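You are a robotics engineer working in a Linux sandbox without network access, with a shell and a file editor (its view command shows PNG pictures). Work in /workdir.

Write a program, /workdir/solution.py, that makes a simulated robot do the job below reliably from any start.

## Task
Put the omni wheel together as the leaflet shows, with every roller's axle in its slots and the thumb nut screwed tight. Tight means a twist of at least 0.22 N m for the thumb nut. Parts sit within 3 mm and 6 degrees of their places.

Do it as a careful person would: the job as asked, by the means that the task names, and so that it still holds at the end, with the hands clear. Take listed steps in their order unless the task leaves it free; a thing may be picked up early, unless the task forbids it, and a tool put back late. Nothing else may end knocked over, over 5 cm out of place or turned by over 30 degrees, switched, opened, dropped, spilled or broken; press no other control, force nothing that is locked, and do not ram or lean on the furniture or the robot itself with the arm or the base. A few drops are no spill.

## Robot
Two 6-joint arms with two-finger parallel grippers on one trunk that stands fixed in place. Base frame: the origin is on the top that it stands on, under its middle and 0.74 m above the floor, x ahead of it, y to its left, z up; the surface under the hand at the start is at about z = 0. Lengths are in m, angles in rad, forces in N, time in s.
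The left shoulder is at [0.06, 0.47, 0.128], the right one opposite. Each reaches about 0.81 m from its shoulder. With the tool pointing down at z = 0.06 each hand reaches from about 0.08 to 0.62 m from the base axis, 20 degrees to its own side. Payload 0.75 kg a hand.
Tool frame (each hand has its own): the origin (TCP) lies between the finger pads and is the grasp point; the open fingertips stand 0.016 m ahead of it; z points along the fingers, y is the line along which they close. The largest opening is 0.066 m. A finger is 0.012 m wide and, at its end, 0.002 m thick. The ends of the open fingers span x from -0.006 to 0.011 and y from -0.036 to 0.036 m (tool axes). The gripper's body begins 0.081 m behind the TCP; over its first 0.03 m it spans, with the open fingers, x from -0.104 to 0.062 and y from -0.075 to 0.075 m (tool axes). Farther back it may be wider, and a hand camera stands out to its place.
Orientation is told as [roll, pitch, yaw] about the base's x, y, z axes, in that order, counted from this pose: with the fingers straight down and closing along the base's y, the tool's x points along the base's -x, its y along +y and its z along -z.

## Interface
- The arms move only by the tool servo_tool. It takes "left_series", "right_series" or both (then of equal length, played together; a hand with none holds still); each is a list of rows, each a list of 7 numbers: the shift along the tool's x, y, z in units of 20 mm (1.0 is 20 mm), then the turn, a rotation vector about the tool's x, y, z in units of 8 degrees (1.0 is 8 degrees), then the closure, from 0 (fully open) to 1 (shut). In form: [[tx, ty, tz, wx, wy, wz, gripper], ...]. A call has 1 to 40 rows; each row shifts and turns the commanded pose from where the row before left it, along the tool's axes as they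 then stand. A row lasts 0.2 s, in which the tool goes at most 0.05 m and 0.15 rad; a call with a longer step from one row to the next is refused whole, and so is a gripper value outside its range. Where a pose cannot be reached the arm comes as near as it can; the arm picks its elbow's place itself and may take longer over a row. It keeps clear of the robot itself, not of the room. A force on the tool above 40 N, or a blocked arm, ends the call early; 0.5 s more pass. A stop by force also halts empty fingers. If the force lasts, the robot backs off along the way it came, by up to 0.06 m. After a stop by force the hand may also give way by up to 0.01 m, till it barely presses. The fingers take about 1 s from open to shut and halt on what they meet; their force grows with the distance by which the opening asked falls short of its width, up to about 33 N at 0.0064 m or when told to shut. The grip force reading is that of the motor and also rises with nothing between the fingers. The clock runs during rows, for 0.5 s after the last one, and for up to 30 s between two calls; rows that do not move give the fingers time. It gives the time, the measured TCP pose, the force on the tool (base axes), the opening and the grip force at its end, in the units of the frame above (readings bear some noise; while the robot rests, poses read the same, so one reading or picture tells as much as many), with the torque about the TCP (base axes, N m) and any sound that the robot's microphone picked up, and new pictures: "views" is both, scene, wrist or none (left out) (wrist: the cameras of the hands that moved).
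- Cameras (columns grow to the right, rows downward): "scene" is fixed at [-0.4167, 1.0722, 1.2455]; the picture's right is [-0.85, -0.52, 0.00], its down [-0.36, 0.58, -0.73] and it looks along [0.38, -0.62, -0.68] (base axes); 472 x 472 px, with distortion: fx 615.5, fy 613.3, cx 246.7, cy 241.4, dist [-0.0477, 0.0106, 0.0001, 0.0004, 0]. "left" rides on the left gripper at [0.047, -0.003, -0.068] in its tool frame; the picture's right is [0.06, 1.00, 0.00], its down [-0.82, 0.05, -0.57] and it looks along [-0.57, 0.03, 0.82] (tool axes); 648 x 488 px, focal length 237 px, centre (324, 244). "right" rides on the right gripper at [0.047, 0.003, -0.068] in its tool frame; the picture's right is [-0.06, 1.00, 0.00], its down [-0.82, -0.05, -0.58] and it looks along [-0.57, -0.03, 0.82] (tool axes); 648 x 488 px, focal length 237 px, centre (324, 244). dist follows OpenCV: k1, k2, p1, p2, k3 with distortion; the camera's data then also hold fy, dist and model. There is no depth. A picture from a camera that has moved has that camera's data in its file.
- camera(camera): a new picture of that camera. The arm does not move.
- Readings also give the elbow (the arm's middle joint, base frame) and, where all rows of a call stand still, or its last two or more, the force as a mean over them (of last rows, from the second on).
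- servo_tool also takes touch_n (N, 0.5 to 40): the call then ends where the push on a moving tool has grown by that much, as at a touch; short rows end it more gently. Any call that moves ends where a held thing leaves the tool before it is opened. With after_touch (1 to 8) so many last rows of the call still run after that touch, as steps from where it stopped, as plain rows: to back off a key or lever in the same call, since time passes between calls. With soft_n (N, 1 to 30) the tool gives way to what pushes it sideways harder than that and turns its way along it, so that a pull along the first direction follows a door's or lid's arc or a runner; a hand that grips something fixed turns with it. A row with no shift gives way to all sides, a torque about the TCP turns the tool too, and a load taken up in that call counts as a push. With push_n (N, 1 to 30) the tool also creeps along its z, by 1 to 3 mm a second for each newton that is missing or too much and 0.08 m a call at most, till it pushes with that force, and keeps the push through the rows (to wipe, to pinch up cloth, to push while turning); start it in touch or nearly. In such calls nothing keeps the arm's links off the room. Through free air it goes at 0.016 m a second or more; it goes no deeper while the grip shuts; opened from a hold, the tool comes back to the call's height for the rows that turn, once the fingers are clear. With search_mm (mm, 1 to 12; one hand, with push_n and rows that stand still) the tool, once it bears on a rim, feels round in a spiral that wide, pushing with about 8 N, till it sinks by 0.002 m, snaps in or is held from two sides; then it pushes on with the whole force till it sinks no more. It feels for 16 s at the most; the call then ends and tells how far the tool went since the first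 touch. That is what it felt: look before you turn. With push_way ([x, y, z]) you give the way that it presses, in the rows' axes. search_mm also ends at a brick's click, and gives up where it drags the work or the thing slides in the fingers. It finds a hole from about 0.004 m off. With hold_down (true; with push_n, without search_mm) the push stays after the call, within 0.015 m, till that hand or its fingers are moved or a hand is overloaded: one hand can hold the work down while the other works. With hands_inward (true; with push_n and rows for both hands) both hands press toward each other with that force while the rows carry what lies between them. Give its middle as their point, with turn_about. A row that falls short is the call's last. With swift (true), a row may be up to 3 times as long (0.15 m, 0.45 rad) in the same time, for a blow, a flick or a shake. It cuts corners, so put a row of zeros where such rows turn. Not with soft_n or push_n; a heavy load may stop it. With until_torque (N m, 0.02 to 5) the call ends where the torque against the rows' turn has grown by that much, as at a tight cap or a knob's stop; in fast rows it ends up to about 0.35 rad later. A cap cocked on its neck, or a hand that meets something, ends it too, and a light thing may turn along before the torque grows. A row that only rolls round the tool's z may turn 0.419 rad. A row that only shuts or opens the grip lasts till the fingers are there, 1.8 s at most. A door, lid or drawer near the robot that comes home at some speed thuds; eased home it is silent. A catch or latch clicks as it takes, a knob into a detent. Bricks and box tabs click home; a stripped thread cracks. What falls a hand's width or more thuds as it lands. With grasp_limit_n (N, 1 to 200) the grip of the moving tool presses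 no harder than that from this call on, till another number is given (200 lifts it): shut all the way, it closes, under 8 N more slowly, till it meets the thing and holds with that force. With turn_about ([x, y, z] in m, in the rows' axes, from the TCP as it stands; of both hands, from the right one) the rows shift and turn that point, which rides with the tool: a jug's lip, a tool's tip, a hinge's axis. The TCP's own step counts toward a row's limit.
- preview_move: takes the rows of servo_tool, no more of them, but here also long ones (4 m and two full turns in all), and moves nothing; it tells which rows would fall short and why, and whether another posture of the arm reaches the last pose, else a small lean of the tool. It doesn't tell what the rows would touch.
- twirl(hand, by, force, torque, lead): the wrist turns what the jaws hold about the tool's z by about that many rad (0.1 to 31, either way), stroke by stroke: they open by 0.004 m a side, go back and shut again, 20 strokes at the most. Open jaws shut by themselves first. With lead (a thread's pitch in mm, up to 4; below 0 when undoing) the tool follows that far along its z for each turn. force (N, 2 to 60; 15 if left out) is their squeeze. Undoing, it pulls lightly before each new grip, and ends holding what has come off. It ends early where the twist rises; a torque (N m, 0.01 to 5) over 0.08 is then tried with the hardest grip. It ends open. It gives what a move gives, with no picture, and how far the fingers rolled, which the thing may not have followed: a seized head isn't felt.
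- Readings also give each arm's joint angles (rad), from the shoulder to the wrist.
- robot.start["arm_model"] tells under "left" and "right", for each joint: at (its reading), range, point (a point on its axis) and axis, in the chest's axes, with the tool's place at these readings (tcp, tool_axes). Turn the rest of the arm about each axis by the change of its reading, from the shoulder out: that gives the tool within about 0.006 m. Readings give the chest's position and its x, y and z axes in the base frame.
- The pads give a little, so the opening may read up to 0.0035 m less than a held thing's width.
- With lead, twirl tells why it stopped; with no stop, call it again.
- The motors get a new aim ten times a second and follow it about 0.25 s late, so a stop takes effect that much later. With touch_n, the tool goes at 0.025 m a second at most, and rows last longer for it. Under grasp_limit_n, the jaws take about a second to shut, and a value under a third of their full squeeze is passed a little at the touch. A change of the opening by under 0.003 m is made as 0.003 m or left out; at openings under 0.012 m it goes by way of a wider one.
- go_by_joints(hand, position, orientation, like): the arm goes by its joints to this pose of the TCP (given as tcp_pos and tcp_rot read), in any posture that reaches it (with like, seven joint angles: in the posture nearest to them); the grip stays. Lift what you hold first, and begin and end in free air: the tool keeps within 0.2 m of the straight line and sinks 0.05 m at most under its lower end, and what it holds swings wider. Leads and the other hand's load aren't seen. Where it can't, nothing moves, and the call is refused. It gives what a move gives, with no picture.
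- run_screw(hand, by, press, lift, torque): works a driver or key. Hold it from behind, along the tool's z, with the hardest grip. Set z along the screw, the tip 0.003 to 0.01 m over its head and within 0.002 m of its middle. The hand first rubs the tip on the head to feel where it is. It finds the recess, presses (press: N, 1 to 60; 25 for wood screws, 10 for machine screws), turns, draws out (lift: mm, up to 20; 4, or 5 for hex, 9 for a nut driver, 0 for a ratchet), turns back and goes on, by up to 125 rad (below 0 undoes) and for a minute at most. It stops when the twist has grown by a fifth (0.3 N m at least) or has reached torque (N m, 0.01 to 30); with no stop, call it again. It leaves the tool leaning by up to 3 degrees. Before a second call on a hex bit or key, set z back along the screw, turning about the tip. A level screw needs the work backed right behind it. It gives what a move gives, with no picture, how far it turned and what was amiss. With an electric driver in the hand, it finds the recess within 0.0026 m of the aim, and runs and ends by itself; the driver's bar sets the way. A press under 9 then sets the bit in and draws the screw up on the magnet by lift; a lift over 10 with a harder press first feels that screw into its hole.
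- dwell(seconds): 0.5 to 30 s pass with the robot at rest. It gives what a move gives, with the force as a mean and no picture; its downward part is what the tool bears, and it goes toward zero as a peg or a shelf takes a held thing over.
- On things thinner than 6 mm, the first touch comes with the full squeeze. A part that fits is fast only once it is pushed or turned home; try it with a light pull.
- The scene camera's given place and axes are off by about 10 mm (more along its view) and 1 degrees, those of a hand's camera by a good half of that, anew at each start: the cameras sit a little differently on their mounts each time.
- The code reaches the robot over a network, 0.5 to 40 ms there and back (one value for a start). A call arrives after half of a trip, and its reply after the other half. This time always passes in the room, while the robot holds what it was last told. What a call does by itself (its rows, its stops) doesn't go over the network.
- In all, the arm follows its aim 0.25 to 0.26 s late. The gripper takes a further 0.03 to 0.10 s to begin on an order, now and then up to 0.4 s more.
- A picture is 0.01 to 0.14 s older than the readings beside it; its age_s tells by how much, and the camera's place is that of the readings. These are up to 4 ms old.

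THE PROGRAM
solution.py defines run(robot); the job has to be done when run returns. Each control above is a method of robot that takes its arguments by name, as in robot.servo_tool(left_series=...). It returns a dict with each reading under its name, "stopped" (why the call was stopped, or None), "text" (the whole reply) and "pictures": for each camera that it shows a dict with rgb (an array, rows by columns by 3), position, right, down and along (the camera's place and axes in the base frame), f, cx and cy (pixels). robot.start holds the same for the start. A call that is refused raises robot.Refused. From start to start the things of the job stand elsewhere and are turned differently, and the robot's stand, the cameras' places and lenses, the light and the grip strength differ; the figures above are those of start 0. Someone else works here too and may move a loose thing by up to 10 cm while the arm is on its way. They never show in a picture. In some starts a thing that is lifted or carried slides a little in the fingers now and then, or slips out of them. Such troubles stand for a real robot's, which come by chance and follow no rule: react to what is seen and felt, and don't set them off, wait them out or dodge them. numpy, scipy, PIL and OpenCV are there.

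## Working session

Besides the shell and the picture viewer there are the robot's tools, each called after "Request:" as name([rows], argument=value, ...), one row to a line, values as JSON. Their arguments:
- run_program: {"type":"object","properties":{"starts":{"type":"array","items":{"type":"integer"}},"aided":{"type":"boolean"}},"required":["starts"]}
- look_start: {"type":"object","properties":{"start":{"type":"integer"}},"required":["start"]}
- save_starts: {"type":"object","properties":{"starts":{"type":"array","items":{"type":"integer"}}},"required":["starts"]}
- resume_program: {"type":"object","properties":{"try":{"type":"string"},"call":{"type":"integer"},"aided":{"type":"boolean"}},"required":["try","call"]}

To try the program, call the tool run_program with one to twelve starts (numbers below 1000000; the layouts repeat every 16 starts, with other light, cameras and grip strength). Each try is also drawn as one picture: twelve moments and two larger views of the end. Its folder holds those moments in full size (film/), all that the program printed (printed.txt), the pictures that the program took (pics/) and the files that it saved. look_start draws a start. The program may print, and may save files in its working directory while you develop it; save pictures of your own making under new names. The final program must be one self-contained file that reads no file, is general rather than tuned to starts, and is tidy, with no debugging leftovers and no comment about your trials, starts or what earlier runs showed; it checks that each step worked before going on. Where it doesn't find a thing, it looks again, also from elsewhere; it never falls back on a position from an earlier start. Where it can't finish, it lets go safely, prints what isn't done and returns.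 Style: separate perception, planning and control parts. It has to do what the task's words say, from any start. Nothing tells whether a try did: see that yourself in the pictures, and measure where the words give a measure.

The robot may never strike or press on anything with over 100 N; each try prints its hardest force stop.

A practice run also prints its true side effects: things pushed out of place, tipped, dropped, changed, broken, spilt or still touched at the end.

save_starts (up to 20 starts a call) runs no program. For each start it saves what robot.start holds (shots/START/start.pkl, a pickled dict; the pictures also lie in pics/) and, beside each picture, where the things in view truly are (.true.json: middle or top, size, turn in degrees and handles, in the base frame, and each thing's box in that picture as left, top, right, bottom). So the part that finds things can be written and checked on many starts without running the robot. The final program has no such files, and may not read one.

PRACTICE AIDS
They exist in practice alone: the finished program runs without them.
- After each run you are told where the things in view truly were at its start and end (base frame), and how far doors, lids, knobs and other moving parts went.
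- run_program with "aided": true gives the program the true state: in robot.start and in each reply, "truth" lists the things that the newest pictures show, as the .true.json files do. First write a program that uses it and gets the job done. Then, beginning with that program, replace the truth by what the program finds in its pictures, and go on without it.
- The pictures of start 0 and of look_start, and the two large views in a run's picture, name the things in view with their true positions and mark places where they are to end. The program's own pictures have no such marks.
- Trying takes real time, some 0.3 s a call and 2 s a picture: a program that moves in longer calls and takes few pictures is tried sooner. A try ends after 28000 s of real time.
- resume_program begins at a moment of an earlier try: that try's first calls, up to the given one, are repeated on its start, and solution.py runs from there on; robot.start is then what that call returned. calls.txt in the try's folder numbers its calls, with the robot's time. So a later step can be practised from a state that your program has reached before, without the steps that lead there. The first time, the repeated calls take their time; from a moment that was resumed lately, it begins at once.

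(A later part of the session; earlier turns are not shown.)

```bash
cd /workdir; cat src/g_task.py | sed -n 1,420p
```

```text
class Hand:
    """An arm with its camera and what it holds, driven in terms of the fingers' true pose."""

    def __init__(self, robot, side):
        self.side, self.arm = side, Arm(robot, side)
        self.eye = Eye(self.arm, robot.start["pictures"][side])
        self.load = None
        self.parked = False
        self.arm.anchor()

    @property
    def tool(self):
        return self.eye.tool(self.arm.joints)

    @property
    def held(self):
        return self.tool @ self.load.pose

    def look(self, past_load=False):
        picture = self.arm.picture()
        blocked = [carry(self.load.pose, OUTLINES[self.load.name])] if past_load and self.load else []
        return View(picture, self.arm.joints, self.arm.opening, self.eye, blocked)

    def follow(self, path, speed):
        if path is None:
            raise Setback(f"the {self.side} arm has no way there")
        self.parked = False
        stop = self.arm.follow(path, speed)
        if stop:
            raise Setback(f"the {self.side} arm was stopped: {stop}")

    def settle(self, tool, axes, tolerances, tries=8):
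        """Brings the fingers to a pose, within a tolerance along each of the given axes."""
        gauge = (axes[:3, :3].T @ tool[:3, :3]) / np.array(tolerances, float)[:, None]
        return self.arm.settle(self.eye.joints(tool), gauge, tries)

    def holds(self, name):
        return WIDTHS[name][0] - 5 < self.arm.opening < WIDTHS[name][1] + 1.5


# ======================================================================================
# The job
# ======================================================================================

WIDTHS = {"roller": (27, 28), "hub": (15.5, 16), "blue": (30, 30), "black": (42, 42), "nut": (32.8, 34)}
PITCH, THREAD_START = 1.25, 7.5    # of the stud, and how far above its place the nut takes the thread
LAST_GAP = 1.0                     # this much of the nut's way is left for when the wheel is steadied
LIGHT_PUSH, STEADYING_FORCE = 3.0, 12.0      # N
ENOUGH_TWIST, AIMED_TWIST = 0.26, 0.31       # N m; the task asks for 0.22
SAFE_LEVEL = 120.0                 # a hand up here, with a roller in it, clears all that stands on the table
MOST_SETBACKS = 12
REST = (280, 440, 280, 6, 0)       # x, y, z, pitch and yaw (degrees) of the left hand; the right one mirrors it
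LOOKOUTS = (((320, 150, 245, 30, 50), (260, 225, 245, 30, 15), (260, 235, 260, 20, -40), REST),
            ((380, 205, 255, -20, 0), (185, 335, 230, 30, 50), (345, 270, 230, 35, 95), REST))


def lookout(side, x, y, z, pitch, yaw):
    sign = 1 if side == "left" else -1
    return shift(x, sign * y, z) @ turn(2, sign * yaw * DEG) @ turn(1, pitch * DEG) @ TOOL_DOWN


class Assembly:
    def __init__(self, robot):
        self.robot = robot
        self.hands = {side: Hand(robot, side) for side in SIDES}
        self.eyes = {side: hand.eye for side, hand in self.hands.items()}
        self.world = World(list(self.eyes.values()))
        self.setbacks = 0

    @property
    def planner(self):
        return Planner(self.world, self.eyes)

    # ---- moving

    def route_to(self, hand, tool):
        if self.world.leaflet is None:
            path = np.linspace(hand.arm.joints, hand.eye.joints(tool), 12)
        else:
            path = self.planner.route(hand.side, hand.arm.joints, tool, hand.arm.opening, hand.load)
        hand.follow(path, 160.0)

    def park(self, hand):
        if not hand.parked:
            self.route_to(hand, lookout(hand.side, *REST))
            hand.parked = True

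    def other(self, hand):
        return next(other for other in self.hands.values() if other is not hand)

    def travel(self, hand, tool):
        self.park(self.other(hand))
        self.route_to(hand, tool)

    def slide(self, hand, *tools, speed=50.0):
        hand.follow(self.planner.line(hand.side, [hand.tool, *tools]), speed)

    # ---- looking

    def look_round(self, lookouts):
        views = []
        for hand in sorted(self.hands.values(), key=lambda hand: abs(hand.tool[1, 3])):
            if not hand.load:
                hand.arm.grip(FULL_OPENING)
            own = []
            for place in lookouts:
                self.route_to(hand, lookout(hand.side, *place))
                own.append(hand.look(past_load=True))
            hand.parked = True
            if self.world.leaflet is None:
                hand.eye.mount, hand.eye.table_tint = find_mount(own), find_table_tint(own)
            views += own
        return views

    def survey(self):
        """Looks for everything, and again from elsewhere if something is missing."""
        world, views = self.world, []
        in_hand = [hand.load.name for hand in self.hands.values() if hand.load]
        for lookouts in LOOKOUTS:
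            views += self.look_round(lookouts)
            missing = world.survey(views, in_hand)
            note("survey", missing, world.doubted)
            if not missing:
                break
        if world.due() == "nut" and "nut" in missing:
            world.stack.append("nut")       # it may have dropped onto the stud; a close look will tell

    def sight(self, hand, name, pose):
        """Where a picture shows a part that should have this pose on the table."""
        world, view = self.world, hand.look()
        if name == "roller":
            believed = site_of(pose)
            seen = world.sight_roller(view, believed, world.wheel_parts(world.wheel))
        elif name == "nut":
            believed = pose
            seen = world.sight_nut(view, pose)
        else:
            star = world.top if name == "hub" else name
            believed = world.pose(star)
            seen = world.sight_star(view, star, stray=12.0)
        if seen is None:
            raise Setback(f"the {name} is not where it was")
        return seen @ inverse(believed) @ pose

    def check_load(self, hand, view):
        pose = self.world.sight_load(view, hand.load) if hand.holds(hand.load.name) else None
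        if pose is None:
            raise Setback(f"the {hand.load.name} is not properly in the hand")
        hand.load.pose = pose

    def sight_wheel(self, hand, view, stray=8.0):
        pose = self.world.sight_star(view, self.world.top, hand.load, stray)
        if pose is None:
            raise Setback("the wheel is not where it was")
        return pose

    # ---- taking and leaving

    def pick(self, way):
        hand, name = self.hands[way.side], way.name
        in_pocket = name == "roller" and apart(way.source, self.world.wheel) < RIM
        hand.arm.closure = 1 - (WIDTHS[name][1] + 9 if in_pocket else OPENINGS[name]) / FULL_OPENING
        self.travel(hand, way.source @ way.grip @ shift(z=-32))
        source = self.sight(hand, name, way.source)
        goal = hand.eye.coaxial(source @ way.grip) if name == "nut" else source @ way.grip
        self.slide(hand, goal @ shift(z=-16), goal, speed=35.0)
        hand.settle(goal, goal, (1.0, 0.8, 1.0), tries=5)
        note("pick", name, twist_between(goal, hand.tool))
        if np.linalg.norm(twist_between(goal, hand.tool)[3:]) > 3:
            raise Setback(f"the fingers do not get down to the {name}")
        hand.arm.grip(0.0)
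        if not hand.holds(name):
            raise Setback(f"the fingers have missed the {name}")
        held = inverse(hand.tool) @ source
        hand.load = Load(name, shift(y=-held[1, 3]) @ held if name == "roller" else held)
        self.world.take(name, source)
        self.slide(hand, shift(z=min(HEADROOM[name], 40)) @ hand.tool)
        return hand

    def release(self, hand, back=30.0):
        """Opens the fingers a little and draws them back."""
        name = hand.load.name
        hand.arm.play(hand.arm.eased()[None])
        hand.arm.grip(WIDTHS[name][1] + 9)
        hand.load = None
        self.slide(hand, hand.tool @ shift(z=-back), speed=40.0)

    def put_down(self, hand, pose):
        name = hand.load.name
        self.travel(hand, shift(z=25) @ pose @ inverse(hand.load.pose))
        if name != "hub" and (seen := self.world.sight_load(hand.look(), hand.load)) is not None:
            hand.load.pose = seen
        goal = pose @ inverse(hand.load.pose)
        self.slide(hand, shift(z=-1) @ goal, speed=30.0)
        hand.settle(shift(z=-1) @ goal, pose, (5, 5, 1.5), tries=3)
        lying = shift(*(hand.held[:2, 3] - pose[:2, 3])) @ pose
        self.release(hand)
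        self.world.lay(name, lying)
        self.sight(hand, name, lying)

    # ---- rollers

    def check_pocket(self, hand, pocket):
        """Finds out from close by whether a pocket's roller is seated, lies loose on the wheel, or is not there."""
        world, top, view = self.world, self.world.top, hand.look()
        star = self.sight_wheel(hand, view)
        site, cover = star @ seat(top, pocket), world.wheel_parts(world.hub_under(star), but=(top, pocket))
        seen = world.sight_roller(view, site, cover, stray=8.0, swings=(0, -6, 6, -15, 15))
        miss = None if seen is None else inverse(site) @ seen
        note("seated", None if seen is None else twist_between(site, seen))
        world.doubted.discard(pocket)
        if miss is None or miss[2, 3] > 1.2 or abs(miss[1, 3]) > 2.5 or np.abs(miss[1:3, 0]).max() > 5 * DEG:
            world.filled[top].discard(pocket)
            if seen is None:
                raise Setback("a roller is not in its pocket")
            world.rollers.append(seen)

    def inspect(self, pocket):
        site = self.world.pose(self.world.top) @ seat(self.world.top, pocket)
        ends = self.planner.ends("roller", site, True)
        side = min(SIDES, key=lambda side: ends[side][1].min())
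        poses, cost, _ = ends[side]
        grip, manner = np.unravel_index(cost.argmin(), cost.shape)
        self.travel(self.hands[side], poses[manner] @ GRIPS["roller"][0][grip] @ shift(z=-45))
        self.check_pocket(self.hands[side], pocket)

    def seat_roller(self, hand, pocket, target):
        """Dips the roller's one end into the pocket, moves that end up to the wall, then lowers the other."""
        world, top = self.world, self.world.top
        site = world.pose(top) @ seat(top, pocket)
        manner = inverse(site) @ target

        def tool(along, up, dip):
            return site @ shift(along, 0, up) @ turn(1, -dip * DEG) @ manner @ inverse(hand.load.pose)

        def offset():
            return (inverse(site) @ hand.held)[:3, 3]

        high = tool(0, SAFE_LEVEL - tool(0, 0, 8)[2, 3], 8)
        if joint_slack(hand.eye.joints(high)) > 0:
            self.travel(hand, high)
            site = self.sight_wheel(hand, hand.look(), stray=12.0) @ seat(top, pocket)
        self.travel(hand, tool(0, 27, 8))
        for _ in range(4):
            view = hand.look()
            self.check_load(hand, view)
            site = self.sight_wheel(hand, view) @ seat(top, pocket)
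            world.touched(top)
            self.slide(hand, tool(0, 21, 8), tool(0, 13, 8), speed=20.0)
            note("A0", offset())
            hand.settle(tool(0, 13, 8), site, (0.8, 0.6, 0.7))
            watch(self, hand, "A", site, pocket)
            self.slide(hand, tool(-2.0, 13, 8), speed=10.0)
            note("B0", offset())
            hand.settle(tool(-2.0, 13, 8), site, (0.7, 0.7, 1.0), tries=4)
            watch(self, hand, "B", site, pocket)
            self.slide(hand, tool(-1.5, 9, 6.5), tool(-0.6, 5, 2), tool(-0.3, -0.5, 0), speed=12.0)
            note("D0", offset())
            hand.settle(tool(-0.3, -0.5, 0), site, (3, 3, 1.5), tries=3)
            watch(self, hand, "D", site, pocket)
            if offset()[2] < 2.5:
                break
            self.slide(hand, tool(0, 25, 8), speed=25.0)
        else:
            raise Setback("a roller does not go into its pocket")
        world.filled[top].add(pocket)
        world.doubted.add(pocket)
        self.release(hand, back=40.0)
        self.check_pocket(hand, pocket)

    # ---- plates

    def mount_plate(self, hand, target):
        world, name = self.world, hand.load.name
        manner = inverse(world.wheel) @ target
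        clear = STUD_TOP + 12 - target[2, 3]

        def tool(up, spin=0.0):
            return shift(z=up) @ world.wheel @ manner @ turn(2, spin * DEG) @ inverse(hand.load.pose)

        def offset():
            return twist_between(world.wheel @ manner, hand.held)

        beside = [tool(clear) @ shift(y=y) for y in (-160, 160)]
        self.travel(hand, min(beside, key=lambda pose: self.planner.strain(hand.side, pose[None], "nut", pose)[0]))
        view = hand.look()
        self.check_load(hand, view)
        self.sight_wheel(hand, view)
        self.travel(hand, tool(clear))
        self.check_load(hand, hand.look())
        entry = POST_TOP + 2 - target[2, 3] - (BLACK_TOP if name == "black" else 0)
        for up, tolerances in ((clear - 8, (1, 1, 3)), (entry, (0.7, 0.7, 2)), (13.5, (1.5, 1.5, 1.5)), (-0.5, (3, 3, 1.5))):
            self.slide(hand, tool(up), speed=15.0)
            note("plate0", up, offset())
            hand.settle(tool(up), target, tolerances, tries=5)
            note("plate", up, offset())
            if offset()[5] > up + 3:
                break
        self.check_load(hand, hand.look())
        note("plate end", offset())
        for spin in (1.5, -1.5, 3, -3):
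            if not 2.5 < offset()[5] < 14:
                break
            self.slide(hand, tool(offset()[5] - 4, spin), speed=3.0)
            self.slide(hand, tool(-0.5, spin), speed=10.0)
            note("wiggle", spin, offset())
        if offset()[5] > 2.5:
            self.slide(hand, shift(z=clear - offset()[5]) @ hand.tool, speed=20.0)
            world.touched(world.top)
            if hand.load.setbacks:
                world.doubted |= world.filled[world.top]
            raise Setback(f"the {name} plate does not go down")
        world.add_plate(name)
        self.release(hand, back=50.0)
        note("mounted", twist_between(world.pose(name), self.sight_wheel(hand, hand.look())))

    # ---- the nut

    def start_nut(self, hand, target):
        """Sets the nut on the stud and gives it its first stroke."""
        world = self.world
        manner = inverse(world.wheel) @ target
        manner = manner @ turn(2, hand.eye.joints(target @ inverse(hand.load.pose))[5] + STROKE / 2)

        def tool(up):
            return shift(z=up) @ wheel @ manner @ inverse(hand.load.pose)

        wheel, over = world.wheel, STUD_TOP - POST_TOP + 2
        self.travel(hand, tool(over + 6))
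        view = hand.look()
        self.check_load(hand, view)
        wheel = world.hub_under(self.sight_wheel(hand, view))
        note("nut in hand", hand.load.pose[:3, 3], slant(hand.held) / DEG)
        self.slide(hand, tool(over), speed=10.0)
        hand.settle(tool(over), wheel, (0.5, 0.5, 1))
        note("over", (inverse(wheel @ manner) @ hand.held)[:3, 3])
        self.slide(hand, tool(THREAD_START + 1), speed=8.0)
        note("down", (inverse(wheel @ manner) @ hand.held)[:3, 3])
        world.touched(world.top)
        hand.arm.roll(STROKE, 0.2, push_n=LIGHT_PUSH)
        note("stroke", (inverse(wheel @ manner) @ hand.held)[:3, 3], *brief(hand.arm.reply, hand.side))
        self.leave_nut(hand)
        hand.load = None
        world.stack.append("nut")

    def leave_nut(self, hand):
        hand.arm.anchor()
        hand.arm.grip(OPENINGS["nut"])
        self.world.touched(self.world.top)

    def sight_started_nut(self, hand):
        """The pose of the nut on the stud, and its gap from the black plate."""
        world, view = self.world, hand.look()
        wheel = world.hub_under(self.sight_wheel(hand, view))
        seen = world.sight_started_nut(view, wheel)
        if seen is None:
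            world.stack.remove("nut")
            raise Setback("the nut is not on the stud")
        note("gap", seen[2, 3], heading(seen[:, 0]) / DEG, heading(wheel[:, 0]) / DEG, tr(hand.arm.reply))
        return wheel @ ON_HUB["nut"] @ shift(z=seen[2, 3]) @ turn(2, heading(seen[:, 0])), seen[2, 3]

    def grasp_nut(self, hand, nut, roll):
        """Grips the nut on the stud by its flats, with about the given wrist roll."""
        tools = like_poses("nut", nut, True)[0] @ GRIPS["nut"][0][0]
        tool = hand.eye.coaxial(tools[np.abs(hand.eye.joints(tools)[:, 5] - roll).argmin()])
        if hand.tool[2, 3] > tool[2, 3] + 12:
            self.travel(hand, shift(z=10) @ tool)
        hand.arm.roll(hand.eye.joints(tool)[5] - hand.arm.joints[5])
        self.slide(hand, tool, speed=20.0)
        hand.settle(tool, tool, (0.6, 0.9, 0.9), tries=5)
        note("at nut", twist_between(tool, hand.tool))
        hand.arm.grip(0.0)
        if not hand.holds("nut"):
            raise Setback("the fingers have missed the nut")

    def run_nut_down(self, hand):
        """Turns the nut in long strokes until it is about to meet the black plate. Returns its pose."""
        for _ in range(14):
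            nut, gap = self.sight_started_nut(hand)
            if gap < LAST_GAP + 0.25:
                return nut
            angle = min(STROKE, (gap - LAST_GAP) / PITCH * 2 * np.pi)
            self.grasp_nut(hand, nut, -angle / 2)
            hand.arm.roll(angle, 0.3 if gap > 2.5 else 0.15, push_n=LIGHT_PUSH, until_torque=0.12)
            note("stroke", *brief(hand.arm.reply, hand.side))
            self.leave_nut(hand)
        raise Setback("the nut does not run down")

    def steady_wheel(self, hand, tool):
        """Presses the shut fingers on the black plate."""
        world = self.world
        manner = inverse(world.wheel) @ tool
        hand.arm.closure = 1.0
        self.route_to(hand, brace_approach(tool))
        seen = world.sight_star(hand.look(), world.top, stray=12.0)
        if seen is not None and abs(heading((inverse(tool @ inverse(manner)) @ world.hub_under(seen))[:, 0])) < 8 * DEG:
            tool = world.hub_under(seen) @ manner
        self.slide(hand, shift(z=8) @ tool, shift(z=2) @ tool, speed=20.0)
        note("brace at", (hand.tool @ shift(z=16) - tool @ shift(z=16))[:3, 3])
        hand.arm.press(STEADYING_FORCE, -hand.tool[2, :3])
        note("braced", (hand.tool @ shift(z=16) - tool @ shift(z=16))[:3, 3], *brief(hand.arm.reply, hand.side))

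    def twist_nut(self, hand, friction):
        """One short stroke in steps. Returns the greatest twist, as the mean of two readings in a row."""
        turned, twist, most, width = 0.0, 0.0, 0.0, hand.arm.opening
        while turned < SHORT_STROKE - 2 * DEG and most < AIMED_TWIST:
            step = min((12 if turned and twist < 0.16 else 5) * DEG, SHORT_STROKE - turned)
            before, twist = twist, hand.arm.roll(step, 3 * DEG) - friction
            turned, most = turned + step, max(most, (before + twist) / 2)
            note("twist", turned / DEG, twist, hand.arm.opening, [t[2] for t in tr(hand.arm.reply)], brief(hand.arm.reply, hand.side)[-1])
            if twist < most - 0.12 or abs(hand.arm.opening - width) > 0.7:      # the pads ride up the corners
                break
        return most

    def tighten(self):
        """Runs the nut down, then tightens it while the other hand keeps the wheel from turning."""
        world = self.world
        hand = next((hand for hand in self.hands.values() if apart(hand.tool, world.wheel) < 20), None)
```

```bash
cd /workdir; cat src/g_task.py | sed -n 420,600p; cat src/f_control.py
```

```text
        hand = next((hand for hand in self.hands.values() if apart(hand.tool, world.wheel) < 20), None)
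        if hand is None:
            hand = self.hands[self.planner.turner()]
            hand.arm.closure = 1 - OPENINGS["nut"] / FULL_OPENING
            tools = like_poses("nut", world.wheel @ ON_HUB["nut"], True)[0] @ GRIPS["nut"][0][0]
            self.travel(hand, shift(z=30) @ tools[np.abs(hand.eye.joints(tools)[:, 5]).argmin()])
        nut, helper = self.run_nut_down(hand), self.other(hand)
        plan = self.planner.brace(helper.side, hand.side)
        if plan is None:
            raise Setback("no hand can steady the wheel")
        brace, roll = plan
        friction = np.mean([hand.arm.roll(step * DEG, 3 * DEG) for step in (-12, 6, 6, 6, -6)])
        note("friction", friction)
        self.grasp_nut(hand, nut, roll)
        try:
            self.steady_wheel(helper, brace)
            twist = 0.0
            for _ in range(9):
                self.leave_nut(hand)
                self.grasp_nut(hand, self.sight_started_nut(hand)[0], roll)
                before, twist = twist, self.twist_nut(hand, friction)
                if twist >= AIMED_TWIST or min(before, twist) >= ENOUGH_TWIST:
                    break
        finally:
            self.leave_nut(hand)
            helper.arm.anchor()
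            self.slide(helper, shift(z=10) @ helper.tool, brace_approach(helper.tool))
            self.park(helper)
        if twist < ENOUGH_TWIST or self.sight_started_nut(hand)[1] > 2.0:
            raise Setback("the nut does not get tight")
        world.tight = True

    # ---- the order of work

    def next_transfer(self, name):
        """The next transfer, and whether it takes its part onto the wheel."""
        planner, world = self.planner, self.world
        if name == "roller":
            busy = [hand.side for hand in self.hands.values() if not hand.parked]
            shares = [(pocket, way) for star, pocket, way in planner.roller_shares() if star == world.top]
            pocket, way = min(shares, key=lambda share: share[1].cost + (share[1].side not in busy))
            source, target = site_of(way.source), world.pose(world.top) @ seat(world.top, pocket)
        else:
            way, source, target = planner.fitting(name), world.pose(name), world.wheel @ ON_HUB[name]
        if way.cost < HOPELESS:
            return way, True
        way = planner.relay(name, source, target) or planner.better_stand(1.0)
        if way is None:
            raise Setback(f"no arm can bring the {name} to the wheel")
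        return way, False

    def deliver(self, hand, planned):
        world, planner, name = self.world, self.planner, hand.load.name
        if name == "roller":
            places = {k: world.pose(world.top) @ seat(world.top, k) for k in set(range(5)) - world.filled[world.top]}
        else:
            places = {None: world.wheel @ ON_HUB[name]}
        ends = {key: planner.destination(hand.side, hand.arm.joints, hand.load, place, True) for key, place in places.items()}
        key = min(ends, key=lambda key: ends[key][1] + 3 * (apart(places[key], planned) > 20))
        target, cost = ends[key]
        if cost >= HOPELESS:
            self.set_aside(hand)
        elif name == "roller":
            self.seat_roller(hand, key, target)
        elif name == "nut":
            self.start_nut(hand, target)
        else:
            self.mount_plate(hand, target)

    def set_aside(self, hand):
        planner = self.planner
        ends = [planner.destination(hand.side, hand.arm.joints, hand.load, spot) for spot in planner.free_spots(hand.load.name)]
        self.put_down(hand, min(ends, key=lambda end: end[1])[0])

    def advance(self):
        """Does the next step of the job."""
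        world, name = self.world, self.world.due()
        for hand in self.hands.values():
            if hand.load:
                if hand.load.name == name and hand.load.setbacks < 2 and world.knows(world.top) and not world.doubted:
                    return self.deliver(hand, hand.held)
                return self.set_aside(hand)
        if not world.knows(world.top):
            raise Setback("the wheel is not to be seen")
        if world.doubted:
            return self.inspect(min(world.doubted))
        if name is None:
            return self.tighten()
        if not world.knows(name):
            raise Setback(f"the next part ({name}) is not to be seen")
        way, onto_wheel = self.next_transfer(name)
        note("next", way.name, way.side, way.cost, onto_wheel)
        hand = self.pick(way)
        return self.deliver(hand, way.target) if onto_wheel else self.put_down(hand, way.target)

    def stand_hub_well(self):
        """Moves the bare hub if the arms work much better at another place."""
        world = self.world
        if world.knows("hub") and not world.filled["hub"] and not any(hand.load for hand in self.hands.values()):
            if way := self.planner.better_stand(5.0):
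                note("stand", way.side, way.cost, way.source[:2, 3], way.target[:2, 3])
                self.put_down(self.pick(way), way.target)

    def back_off(self):
        """Frees the hands from whatever they were doing."""
        for hand in self.hands.values():
            if hand.load and not hand.holds(hand.load.name):
                hand.load = None
            if hand.load:
                hand.load.setbacks += 1
            elif hand.arm.closure > 0.9:
                hand.arm.grip(min(hand.arm.opening + 10, FULL_OPENING))
            if hand.tool[2, 3] < SAFE_LEVEL:
                path = self.planner.line(hand.side, [hand.tool, hand.tool @ shift(z=-30)])
                hand.follow(self.planner.rise(hand.side, hand.arm.joints, SAFE_LEVEL) if path is None else path, 50.0)

    def work(self):
        """Works until the wheel is done or too much has gone wrong; after each setback it looks round anew."""
        surveyed = False
        while not self.world.tight and self.setbacks <= MOST_SETBACKS:
            try:
                if not surveyed:
                    self.back_off()
                    self.survey()
                    surveyed = True
                    self.stand_hub_well()
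                self.advance()
            except Setback as setback:
                note("SETBACK", setback)
                print(f"Setback: {setback}")
                self.setbacks, surveyed = self.setbacks + 1, False

    def withdraw(self):
        """Puts down what the hands hold and takes them out of the way."""
        steps = [self.back_off] + [partial(self.set_aside, hand) for hand in self.hands.values() if hand.load]
        for step in steps + [partial(self.park, hand) for hand in self.hands.values()]:
            try:
                step()
            except Setback as setback:
                print(f"While withdrawing: {setback}")


def run(robot):
    job = Assembly(robot)
    try:
        job.work()
    finally:
        job.withdraw()
    left = job.world.left_to_do()
    print(f"Not done: {', '.join(left)}." if left else "The wheel is assembled and its nut is tight.")
# ======================================================================================
# Control
# ======================================================================================

FULL_OPENING = 66.0
MIRROR = {"left": np.array([-1, 1, 1, -1, 1, -1]), "right": np.ones(6)}


def tool_jacobian(shoulder, joints):
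    """Twist of the tool for each joint's turn (6 x 6)."""
    nudged = tool_pose(shoulder, joints + 1e-5 * np.eye(6))
    return twist_between(tool_pose(shoulder, joints), nudged).T / 1e-5


def joint_sag(joints):
    """How far the command must lie from a joint to bear its load."""
    return (gravity_load(joints) * [0, -2.7, -3.3, -10, -3, 0] + [0, 0, 7.1, 0, 0, 0]) / 1000


def joint_drag(joints):
    """How far the command must lead a moving joint to overcome its friction."""
    return (np.abs(gravity_load(joints)) * [0, 1.8, 1.3, 3, 0, 0] + [2.0, 6.0, 1.3, 1.9, 3.0, 3.0]) / 1000


class Arm:
    """One arm with its gripper, driven in terms of the joint angles that it reads."""

    def __init__(self, robot, side):
        self.robot, self.side = robot, side
        start = robot.start
        self.shoulder = 1000 * (np.array(start["arm_model"][side]["point"][1]) + start["chest position"])
        self.closure = 0.0
        self.payload = 0.0
        self.read(start)
        self.aim = self.joints

    def read(self, reply):
        """Takes the joint angles that agree best with both the joint and the tool readings."""
        side = self.side
        joints = np.delete(reply[side + "_joint angles"], 2) * MIRROR[side]
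        axes = Rotation.from_euler("xyz", reply[side + "_tcp_rot"]).as_matrix()
        told = pose_of(axes, 1000 * np.array(reply[side + "_tcp_pos"])) @ TOOL_DOWN
        weight = 1 / np.array([8e-4] * 3 + [0.13] * 3)
        rows = tool_jacobian(self.shoulder, joints) * weight[:, None]
        miss = twist_between(tool_pose(self.shoulder, joints), told) * weight
        self.joints = joints + np.linalg.solve(rows.T @ rows + np.eye(6) / 5e-4 ** 2, rows.T @ miss)
        self.opening = 1000 * reply[side + "_gripper_width"]
        self.reply = reply

    def sag(self, joints):
        return joint_sag(joints) * (1 + self.payload * np.array([0, 0.7, 2.0, 0, 0, 0]))

    def anchor(self):
        """Gives the servo an absolute command for where the arm stands, so that its aim is known."""
        self.aim = self.joints + self.sag(self.joints)
        tool = tool_pose(self.shoulder, self.aim)
        angles = Rotation.from_matrix((tool @ TOOL_DOWN)[:3, :3]).as_euler("xyz")
        try:
            self.read(self.robot.go_by_joints(hand=self.side, position=(tool[:3, 3] / 1000).tolist(),
                                              orientation=angles.tolist()))
        except self.robot.Refused:
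            self.aim = self.joints

    def send(self, rows, **options):
        try:
            self.read(self.robot.servo_tool(**{self.side + "_series": rows}, **options))
        except self.robot.Refused as refusal:
            raise Setback(f"the {self.side} arm refused: {refusal}") from None

    def rows(self, aims):
        tools = tool_pose(self.shoulder, np.vstack([self.aim, aims]))
        steps = twist_between(tools[:-1], tools[1:])
        return np.c_[steps[:, 3:] / 20, steps[:, :3] / (8 * DEG), np.full(len(steps), self.closure)].tolist()

    def play(self, aims, **options):
        """Commands these joint angles, one a row. Returns why the robot stopped, or None."""
        for first in range(0, len(aims), 40):
            part = aims[first:first + 40]
            self.send(self.rows(part), **options)
            self.aim = part[-1]
            text = self.reply["text"]
            stop = self.reply["stopped"] or (text if "out of reach" in text or "short" in text else None)
            if stop:
                self.anchor()
                return stop
        return None

    def follow(self, path, speed=150.0, **options):
        """Eases along a path of joint angles that starts at the present ones, leading the friction."""
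        tools = tool_pose(self.shoulder, path)
        steps = twist_between(tools[:-1], tools[1:])
        rows = np.maximum(np.linalg.norm(steps[:, 3:], axis=1) / (0.2 * speed),
                          np.linalg.norm(steps[:, :3], axis=1) / 0.11) + 1e-9
        clock = np.r_[0, np.cumsum(rows)]
        count = int(np.ceil(clock[-1] * 1.15)) + 4
        pace = np.minimum(np.minimum(np.arange(count), np.arange(count)[::-1]) + 1, max(4, count // 8))
        times = np.r_[0, np.cumsum(pace) / pace.sum()] * clock[-1]
        way = np.stack([np.interp(times, clock, joint) for joint in path.T], 1)
        lead = np.clip(np.diff(way, axis=0) / (np.diff(times) / clock[-1])[:, None] / 0.003, -1, 1)
        aims = way[1:] + self.sag(way[1:]) + joint_drag(way[1:]) * lead
        rest = aims[-1] - 0.6 * joint_drag(path[-1]) * lead[-1]
        return self.play(np.vstack([aims, aims[-1], aims[-1], rest]), **options)

    def settle(self, goal, gauge, tries=8):
        """Nudges waist, shoulder and elbow until each row of the gauge, applied to the tool's miss, is within 1."""
        rows = gauge @ tool_jacobian(self.shoulder, goal)[3:]
        drag, sag, stuck = joint_drag(goal), self.sag(goal), np.zeros(6)
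        for _ in range(tries):
            miss = rows @ (goal - self.joints)
            if np.abs(miss).max() < 1:
                break
            step = np.r_[np.linalg.solve(rows[:, :3].T @ rows[:, :3] + np.eye(3) / 0.004 ** 2, rows[:, :3].T @ miss), 0, 0, 0]
            way = np.sign(step) * (np.abs(rows * step).max(0) > 0.35)
            lead, before = self.aim - self.joints - sag, self.joints
            pushing = np.maximum(way * lead, 0.7 * drag) + np.maximum(np.abs(step), 0.0006) * (0.9 + 0.5 * stuck)
            lead = np.where(way != 0, way * np.minimum(pushing, 2 * drag + 0.004 + np.abs(step)),
                            np.clip(lead, -0.4 * drag, 0.4 * drag))
            if self.play(np.tile(self.joints + sag + lead, (2, 1))):
                return False
            stuck = (stuck + 1) * (way != 0) * (way * (self.joints - before) < 0.2 * np.abs(step))
        return bool(np.abs(rows @ (goal - self.joints)).max() < 1)

    def roll(self, angle, pace=0.3, **options):
        """Rolls the wrist alone, by at most the pace in each row. Returns the torque that then opposes it."""
        count = int(np.ceil(abs(angle) / pace)) or 1
        still = [0] * 6 + [self.closure]
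        self.send([[0] * 5 + [angle / count / (8 * DEG), self.closure]] * count + [still] * 2, **options)
        self.aim = self.aim + [0, 0, 0, 0, 0, angle]
        if stop := self.reply["stopped"]:
            note("roll stop", stop)
            self.anchor()
            if "until_torque" not in options:
                raise Setback(f"the {self.side} wrist was stopped: {stop}")
        return -np.sign(angle) * tool_pose(self.shoulder, self.joints)[:3, 2] @ self.reply[self.side + "_ft_torque"]

    def press(self, force, way):
        """Presses along a direction of the tool's axes, and keeps pressing until the arm is next moved."""
        self.send([[0] * 6 + [self.closure]] * 15, push_n=force, push_way=way.tolist(), hold_down=True)

    def eased(self):
        """A command close to the last one that urges no joint on."""
        rest, drag = self.joints + self.sag(self.joints), joint_drag(self.joints)
        return rest + np.clip(self.aim - rest, -0.3 * drag, 0.3 * drag)

    def grip(self, opening, **options):
        self.closure = float(np.clip(1 - opening / FULL_OPENING, 0, 1))
        self.play(np.tile(self.aim, (2, 1)), **options)

    def picture(self):
        self.play(self.eased()[None], views="wrist")
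        return self.reply["pictures"][self.side]
```

```bash
cd /workdir; cat src/d_world.py
```

```text
# ======================================================================================
# Perception: what all the pictures add up to
# ======================================================================================

STARS = ("hub", "blue", "black")
MAST = ((0, 0, 50, 75), (-5, 0, 32, 900))                    # the robot's own, as pillars
FLAT = np.array([0.06, 0.06, 0.1, 10.0, 10.0, 10.0])        # spread of a star's fit around a rough guess


class Eye:
    """A hand's camera, and the errors between the joint angles read and the hand's true pose."""

    SPREAD = np.r_[np.array([1.2, 1.2, 1.2, 2.5, 2.5, 2.5]) * DEG,      # joint offsets
                   np.array([0.27, 0.27, 0.01]) * DEG, 3.5, 2.5, 1.6,   # seat of the arm on the trunk
                   np.array([0.1, 0.1, 0.2]) * DEG, 0.4, 0.5, 1.2]      # seat of the fingers on the wrist

    def __init__(self, arm, picture):
        self.shoulder = arm.shoulder
        axes = Rotation.from_matrix(np.c_[picture["right"], picture["down"], picture["along"]]).as_matrix()
        self.mount = inverse(tool_pose(arm.shoulder, arm.joints)) @ pose_of(axes, 1000 * picture["position"])
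        self.errors = np.r_[np.zeros(12), np.sign(arm.shoulder[1]) * 0.17 * DEG, 0, 0, 0.87, 0, 0]
        self.table_tint = np.zeros(2, np.float32)

    def base(self, errors):
        return shift(*self.shoulder) @ twisted(errors[6:12])

    def tool(self, joints, errors=None):
        """The fingers' true pose at these readings."""
        errors = self.errors if errors is None else errors
        return self.base(errors) @ tool_pose(np.zeros(3), joints + errors[:6]) @ twisted(errors[12:])

    def pose(self, joints, errors=None):
        return self.tool(joints, errors) @ self.mount

    def joints(self, tool):
        """The readings at which the fingers truly have this pose."""
        wanted = inverse(self.base(self.errors)) @ tool @ inverse(twisted(self.errors[12:]))
        return joints_for(np.zeros(3), wanted) - self.errors[:6]

    def coaxial(self, tool):
        """The finger pose near the given one in which the wrist rolls about the given one's z axis."""
        return tool @ twisted(self.errors[12:] * [1, 1, 0, 1, 0, 0])


class Calibration:
    """A Kalman filter over both arms' errors and the places of the stars, which stand level."""

    FLOOR = np.array([0.06 * DEG] * 3 + [0.2] * 3) ** 2
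    UNKNOWN = np.array([60.0, 60.0, 0.5]) ** 2

    def __init__(self, eyes):
        self.eyes, self.size = eyes, len(Eye.SPREAD)
        self.places = np.zeros((len(STARS), 3))
        self.covariance = np.diag(np.r_[np.tile(Eye.SPREAD ** 2, len(eyes)), np.tile(self.UNKNOWN, len(STARS))])

    def place_rows(self, name):
        return len(self.eyes) * self.size + 3 * STARS.index(name) + np.arange(3)

    def loosen(self, name, variance):
        rows = self.place_rows(name)
        self.covariance[rows, rows] += variance

    def relax(self):
        """Lets the arms' errors drift a little."""
        rows = np.arange(len(self.eyes) * self.size)
        self.covariance[rows, rows] += np.tile(Eye.SPREAD / 15, len(self.eyes)) ** 2

    def restart(self, name, pose):
        self.places[STARS.index(name)] = *pose[:2, 3], heading(pose[:, 0])
        self.loosen(name, self.UNKNOWN)

    def pose(self, name, base):
        x, y, yaw = self.places[STARS.index(name)]
        return shift(x, y, base) @ turn(2, yaw)

    def update(self, view, name, base, found):
        """Takes in a star's fit. Returns False, changing nothing, if it disagrees with what is known."""
        used = np.r_[self.eyes.index(view.eye) * self.size + np.arange(self.size), self.place_rows(name)]
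        before = np.r_[np.concatenate([eye.errors for eye in self.eyes]), self.places.ravel()]

        def miss(values):
            star = shift(*values[-3:-1], base) @ turn(2, values[-1])
            return twist_between(found.pose, inverse(view.eye.pose(view.joints, values[:-3])) @ star)

        noise = np.linalg.inv(found.certainty + np.diag(1 / (10 * FLAT) ** 2)) + np.diag(self.FLOOR)
        state = before
        for _ in range(2):
            here = miss(state[used])
            rows = np.zeros((6, len(before)))
            rows[:, used] = np.array([miss(state[used] + 1e-5 * step) - here for step in np.eye(len(used))]).T / 1e-5
            surprise = rows @ (state - before) - here
            inverse_spread = np.linalg.inv(rows @ self.covariance @ rows.T + noise)
            gain = self.covariance @ rows.T @ inverse_spread
            state = before + gain @ surprise
        if surprise @ inverse_spread @ surprise > 30:
            return False
        self.covariance = self.covariance - gain @ rows @ self.covariance
        self.covariance = (self.covariance + self.covariance.T) / 2
        for k, eye in enumerate(self.eyes):
            eye.errors = state[k * self.size:(k + 1) * self.size]
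        self.places = state[len(self.eyes) * self.size:].reshape(-1, 3)
        return True


@dataclass
class Load:
    """A part in a hand, with its pose in the tool's axes."""
    name: str
    pose: np.ndarray
    setbacks: int = 0


class World:
    """What is known of the table: the leaflet, the loose parts and the wheel as it grows."""

    def __init__(self, eyes):
        self.calibration = Calibration(eyes)
        self.leaflet = None
        self.nut = None
        self.rollers = []                   # sites of the loose ones
        self.holder_seats = []
        self.placed = set()                 # stars whose place is known
        self.stack = ["hub"]                # what is on the wheel, from the bottom
        self.filled = {"hub": set(), "blue": set()}
        self.doubted = set()                # filled pockets of the top star that want a close look
        self.tight = False

    # ---- the wheel

    @property
    def top(self):
        return [name for name in self.stack if name in STARS][-1]

    def base(self, name):
        return ON_HUB[name][2, 3] if name in self.stack else 0.0

    def pose(self, name):
        return self.nut if name == "nut" else self.calibration.pose(name, self.base(name))

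    def knows(self, name):
        """Whether such a part is known to lie somewhere."""
        return {"nut": self.nut is not None, "roller": bool(self.rollers)}.get(name, name in self.placed)

    def hub_under(self, top_pose):
        return top_pose @ inverse(ON_HUB[self.top])

    @property
    def wheel(self):
        """The hub's pose, if it is known."""
        return self.hub_under(self.pose(self.top)) if self.top in self.placed else None

    def wheel_parts(self, hub, but=None):
        """Shapes and poses of what is on a hub."""
        parts = [(SHAPES[name], hub @ ON_HUB[name]) for name in self.stack if name != but]
        return parts + [(SHAPES["roller"], hub @ ON_HUB[name] @ seat(name, pocket) @ LYING)
                        for name, pockets in self.filled.items() for pocket in pockets if (name, pocket) != but]

    def due(self):
        """The part that goes on next, or None."""
        if len(self.filled.get(self.top, range(5))) < 5:
            return "roller"
        return next((name for name in ON_HUB if name not in self.stack), None)

    def left_to_do(self):
        rollers = 10 - sum(map(len, self.filled.values())) + len(self.doubted)
        steps = [f"seat {rollers} roller(s)"] * (rollers > 0)
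        steps += [f"mount the {name} plate" for name in STARS if name not in self.stack]
        return steps + ["put on the nut"] * ("nut" not in self.stack) + ["tighten the nut"] * (not self.tight)

    def touched(self, name):
        self.calibration.loosen(name, np.array([3.0, 3.0, 4 * DEG]) ** 2)

    def add_plate(self, name):
        pose = self.wheel @ ON_HUB[name]
        self.placed.discard(self.top)
        self.stack.append(name)
        self.calibration.restart(name, pose)
        self.placed.add(name)

    def take(self, name, pose):
        """Notes that a part has left the table."""
        if name == "roller":
            del self.rollers[np.argmin([apart(site, pose) for site in self.rollers])]
        elif name == "nut":
            self.nut = None
        else:
            self.placed.discard(self.top if name == "hub" else name)

    def lay(self, name, pose):
        """Notes that a part has been put on the table."""
        if name == "roller":
            self.rollers.append(site_of(pose))
        elif name == "nut":
            self.nut = pose
        else:
            name, pose = (self.top, pose @ ON_HUB[self.top]) if name == "hub" else (name, pose)
            self.calibration.restart(name, pose)
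            self.placed.add(name)

    def pillars(self, wheel, holders=True):
        """Upright cylinders (x, y, radius, height) round everything but the leaflet, with the wheel as given."""
        rows = [*MAST] + [(*site[:2, 3], 25, site[2, 3] + BARREL) for site in self.rollers]
        rows += [(*place, 38, 24) for place in self.holder_seats if holders]
        rows += [(*self.pose(name)[:2, 3], RIM + 2, HEIGHT[name]) for name in self.placed - {self.top}]
        if self.nut is not None:
            rows.append((*self.nut[:2, 3], NUT_RADIUS, self.nut[2, 3] + NUT_TOP))
        if wheel is not None:
            rows += [(*wheel[:2, 3], RIM + 2, 30 if self.top == "hub" else 60), (*wheel[:2, 3], POST_RADIUS, STUD_TOP)]
        return np.array(rows, float)

    # ---- parts that are about where they should be

    def sight_star(self, view, name, load=None, stray=8.0):
        """A star's pose as this picture shows it, or None."""
        shape, guess = SHAPES[name], inverse(view.pose) @ self.pose(name)
        in_hand = [(SHAPES[load.name], inverse(view.eye.mount) @ load.pose)] if load else []

        def cover(pose):
            return in_hand + (self.wheel_parts(self.hub_under(pose), but=name) if name in self.stack else [])

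        swing = 35 if name == self.top and "nut" in self.stack else 10
        turned = guess @ turn(2, np.arange(-swing, swing + 1, 5) * DEG)
        start = view.search(shape, turned, view.shifts_around(guess, stray, stray), cover(guess))
        found = view.fit(shape, start, FLAT, cover(start))
        note("star", name, found)
        if found.support < 0.66 or found.count < 70:
            return None
        if not self.calibration.update(view, name, self.base(name), found):
            self.calibration.loosen(name, np.array([10.0, 10.0, 10 * DEG]) ** 2)
            note("moved", name)
            if not self.calibration.update(view, name, self.base(name), found):
                note("rejected", name)
                return None
        return view.pose @ found.pose

    def sight_roller(self, view, site, cover=(), stray=12.0, swings=(0, -8, 8, -16, 16)):
        """The site of a roller near the given one as this picture shows it, or None."""
        camera = inverse(view.pose)
        cover = [(shape, camera @ pose) for shape, pose in cover]
        turned = camera @ site @ turn(2, np.array(swings) * DEG) @ LYING
        start = view.search(SHAPES["roller"], turned, view.shifts_around(turned[0], stray, stray), cover)
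        found = view.fit(SHAPES["roller"], start, [0.12, 0.12, 0.01, 8, 8, 8], cover)
        note("roller", "", found)
        if found.support < 0.6 or found.count < 25 or orange_share(view, found.pose, cover) < 0.6:
            return None
        return site_of(view.pose @ found.pose)

    def sight_nut(self, view, pose, stray=12.0):
        turned = inverse(view.pose) @ pose @ turn(2, np.array([0, 10, 20]) * DEG)
        start = view.search(SHAPES["nut"], turned, view.shifts_around(turned[0], stray, stray))
        found = view.fit(SHAPES["nut"], start, [0.03, 0.03, 0.2, 10, 10, 10])
        note("nut", "", found)
        return view.pose @ found.pose if found.support > 0.68 and found.count > 35 else None

    def sight_started_nut(self, view, hub):
        """The pose of the nut on the stud, in the axes of its final place, or None."""
        place = inverse(view.pose) @ hub @ ON_HUB["nut"]
        turned = place @ turn(2, np.arange(0, 30, 6) * DEG)
        start = view.search(SHAPES["nut"], turned, np.outer(np.arange(-1, 14, 0.5), place[:3, 2]))
        found = view.fit(SHAPES["nut"], start, [0.01, 0.01, 0.2, 0.3, 0.3, 3])
        note("started nut", "", found)
        return inverse(place) @ found.pose if found.support > 0.6 and found.count > 30 else None

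    def sight_load(self, view, load):
        """The pose in the tool's axes of a part in the hand, which may have slid between the pads, or None."""
        shape, camera, pivot = SHAPES[load.name], inverse(view.eye.mount), shift(2, 0, 9)
        spread = [0.1, 0.1, 0.01 if load.name == "roller" else 0.1, 5, 5, 5]
        slides = np.array(list(product(np.arange(-6, 6.1, 1), [0], np.arange(-3, 9.1, 1)))) @ camera[:3, :3].T
        spins = turn(2, np.array([0] if load.name == "roller" else [0, -3, 3, -7, 7]) * DEG)
        best = view.fit(shape, camera @ load.pose, spread)
        merit = best.support
        for swing in np.array([0, -5, 5, -11, 11, -18, 18]) * DEG:
            if merit > 0.78:
                break
            swung = camera @ pivot @ turn(1, swing) @ inverse(pivot) @ load.pose
            found = view.fit(shape, view.search(shape, swung @ spins, slides), spread)
            if found.support - 0.3 * abs(swing) > merit:
                best, merit = found, found.support - 0.3 * abs(swing)
        note("load", load.name, best)
        return view.eye.mount @ best.pose if best.support > 0.55 and best.count > 22 else None

    # ---- parts that may be anywhere

    def masked_out(self, view, wheel=False):
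        """1 where the picture shows the leaflet or, if asked, the wheel."""
        mask = view.outline_mask(carry(self.leaflet, [
            (x, y, z) for x, z in ((-6, 0), (LEAFLET_DEPTH / 2, LEAFLET_HEIGHT), (LEAFLET_DEPTH, 0))
            for y in (-LEAFLET_HALF - 6, LEAFLET_HALF + 6)]))
        if wheel and self.top in self.placed:
            height = self.base(self.top) + HEIGHT[self.top]
            mask = np.maximum(mask, view.outline_mask(carry(self.wheel, prism(polygon(RIM + 4, 15), 0, height))))
        return mask

    def locate_star(self, views, name):
        shape, base, best, best_support = SHAPES[name], self.base(name), None, 0.74
        angles = np.arange(8) * STEP / 8 if name == "blue" else np.array([0, -6, 6]) * DEG
        for view in views:
            for guess in propose(view, name, base, self.masked_out(view))[:3]:
                turned = inverse(view.pose) @ guess @ turn(2, angles)
                start = view.search(shape, turned, view.shifts_around(turned[0], 12, 20))
                cover = self.wheel_parts(self.hub_under(start), but=name) if name in self.stack[1:] else []
                found = view.fit(shape, start, FLAT, cover)
                if found.support > best_support and found.count > 150:
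                    best, best_support = view.pose @ found.pose, found.support
        self.placed.discard(name)
        if best is not None:
            self.calibration.restart(name, best)
            if sum(self.sight_star(view, name, stray=35.0) is not None for view in views):
                self.placed.add(name)

    def count_rollers(self, views):
        """Casts doubt on those pockets of the wheel's top that do not look as they should."""
        def share(view, pocket):
            camera = inverse(view.pose)
            cover = [(SHAPES["hub"], camera @ self.wheel)]
            return orange_share(view, camera @ self.pose(self.top) @ seat(self.top, pocket) @ LYING, cover)

        steep = sorted(views, key=lambda view: apart(view.pose, self.wheel))[:4]
        orange = {k for k in range(5) if max(share(view, k) for view in steep) > 0.7}
        self.doubted |= orange ^ self.filled[self.top]
        self.filled[self.top] |= orange

    def locate_slipped_plate(self, views, name):
        """Finds a plate that has slid down the post by itself."""
        below = self.top
        self.stack.append(name)
        self.locate_star(views, name)
        if name in self.placed:
            self.placed.discard(below)
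            self.doubted.clear()
        else:
            self.stack.pop()

    def locate_nut(self, views):
        self.nut, nearest = None, np.inf
        for view in views:
            for guess in propose(view, "nut", 0.0, self.masked_out(view, wheel=True))[:3]:
                pose = self.sight_nut(view, guess)
                if pose is None or any(apart(pose, self.pose(name)) < RIM for name in self.placed):
                    continue
                distance = np.linalg.norm(pose[:3, 3] - view.pose[:3, 3])
                if abs(pose[2, 3]) < 0.05 * distance and distance < nearest:
                    middle = view.point_at(view.pixels_of(carry(pose, [[0, 0, 9]]))[0], 9)
                    self.nut, nearest = shift(*middle[:2]) @ turn(2, heading(pose[:, 0])), distance

    def locate_rollers(self, views):
        spots = [(view, view.point_at(pixel, HOLDER_SEAT))
                 for view in views for pixel in orange_spots(view, self.masked_out(view, wheel=True))]
        self.rollers = []
        for view, point in sorted(spots, key=lambda spot: np.linalg.norm(spot[1] - spot[0].pose[:3, 3])):
            if all(apart(shift(*point), site) > 24 for site in self.rollers):
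                site = self.sight_roller(view, shift(*point), stray=4.0, swings=np.arange(0, 180, 15))
                if site is not None:
                    middle = view.point_at(view.pixels_of(site[None, :3, 3])[0], HOLDER_SEAT)
                    self.rollers.append(shift(*middle) @ turn(2, heading(site[:, 0])))
        self.holder_seats += [site[:2, 3] for site in self.rollers
                              if all(np.linalg.norm(site[:2, 3] - place) > 20 for place in self.holder_seats)]

    def survey(self, views, in_hand=()):
        """Finds all that is loose or on top of the wheel. Returns the names of what it misses."""
        if self.leaflet is None:
            self.leaflet = find_leaflet(views)
        self.calibration.relax()
        for name in STARS:
            if (name == self.top or name not in self.stack) and name not in in_hand:
                self.locate_star(views, name)
        if self.due() in STARS and self.due() not in (*self.placed, *in_hand):
            self.locate_slipped_plate(views, self.due())
        self.leaflet = find_leaflet(views)
        if self.top in self.placed and self.top in self.filled:
            self.count_rollers(views)
        self.locate_rollers(views)
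        if "nut" not in in_hand:
            self.locate_nut(views)
        if self.nut is not None and "nut" in self.stack:
            self.stack.remove("nut")
        wanted = [self.top] + [name for name in ON_HUB if name not in self.stack]
        wanted += ["roller"] * (10 - sum(map(len, self.filled.values())))
        for name in (*self.placed, *in_hand, *["nut"] * (self.nut is not None), *["roller"] * len(self.rollers)):
            if name in wanted:
                wanted.remove(name)
        return wanted
```

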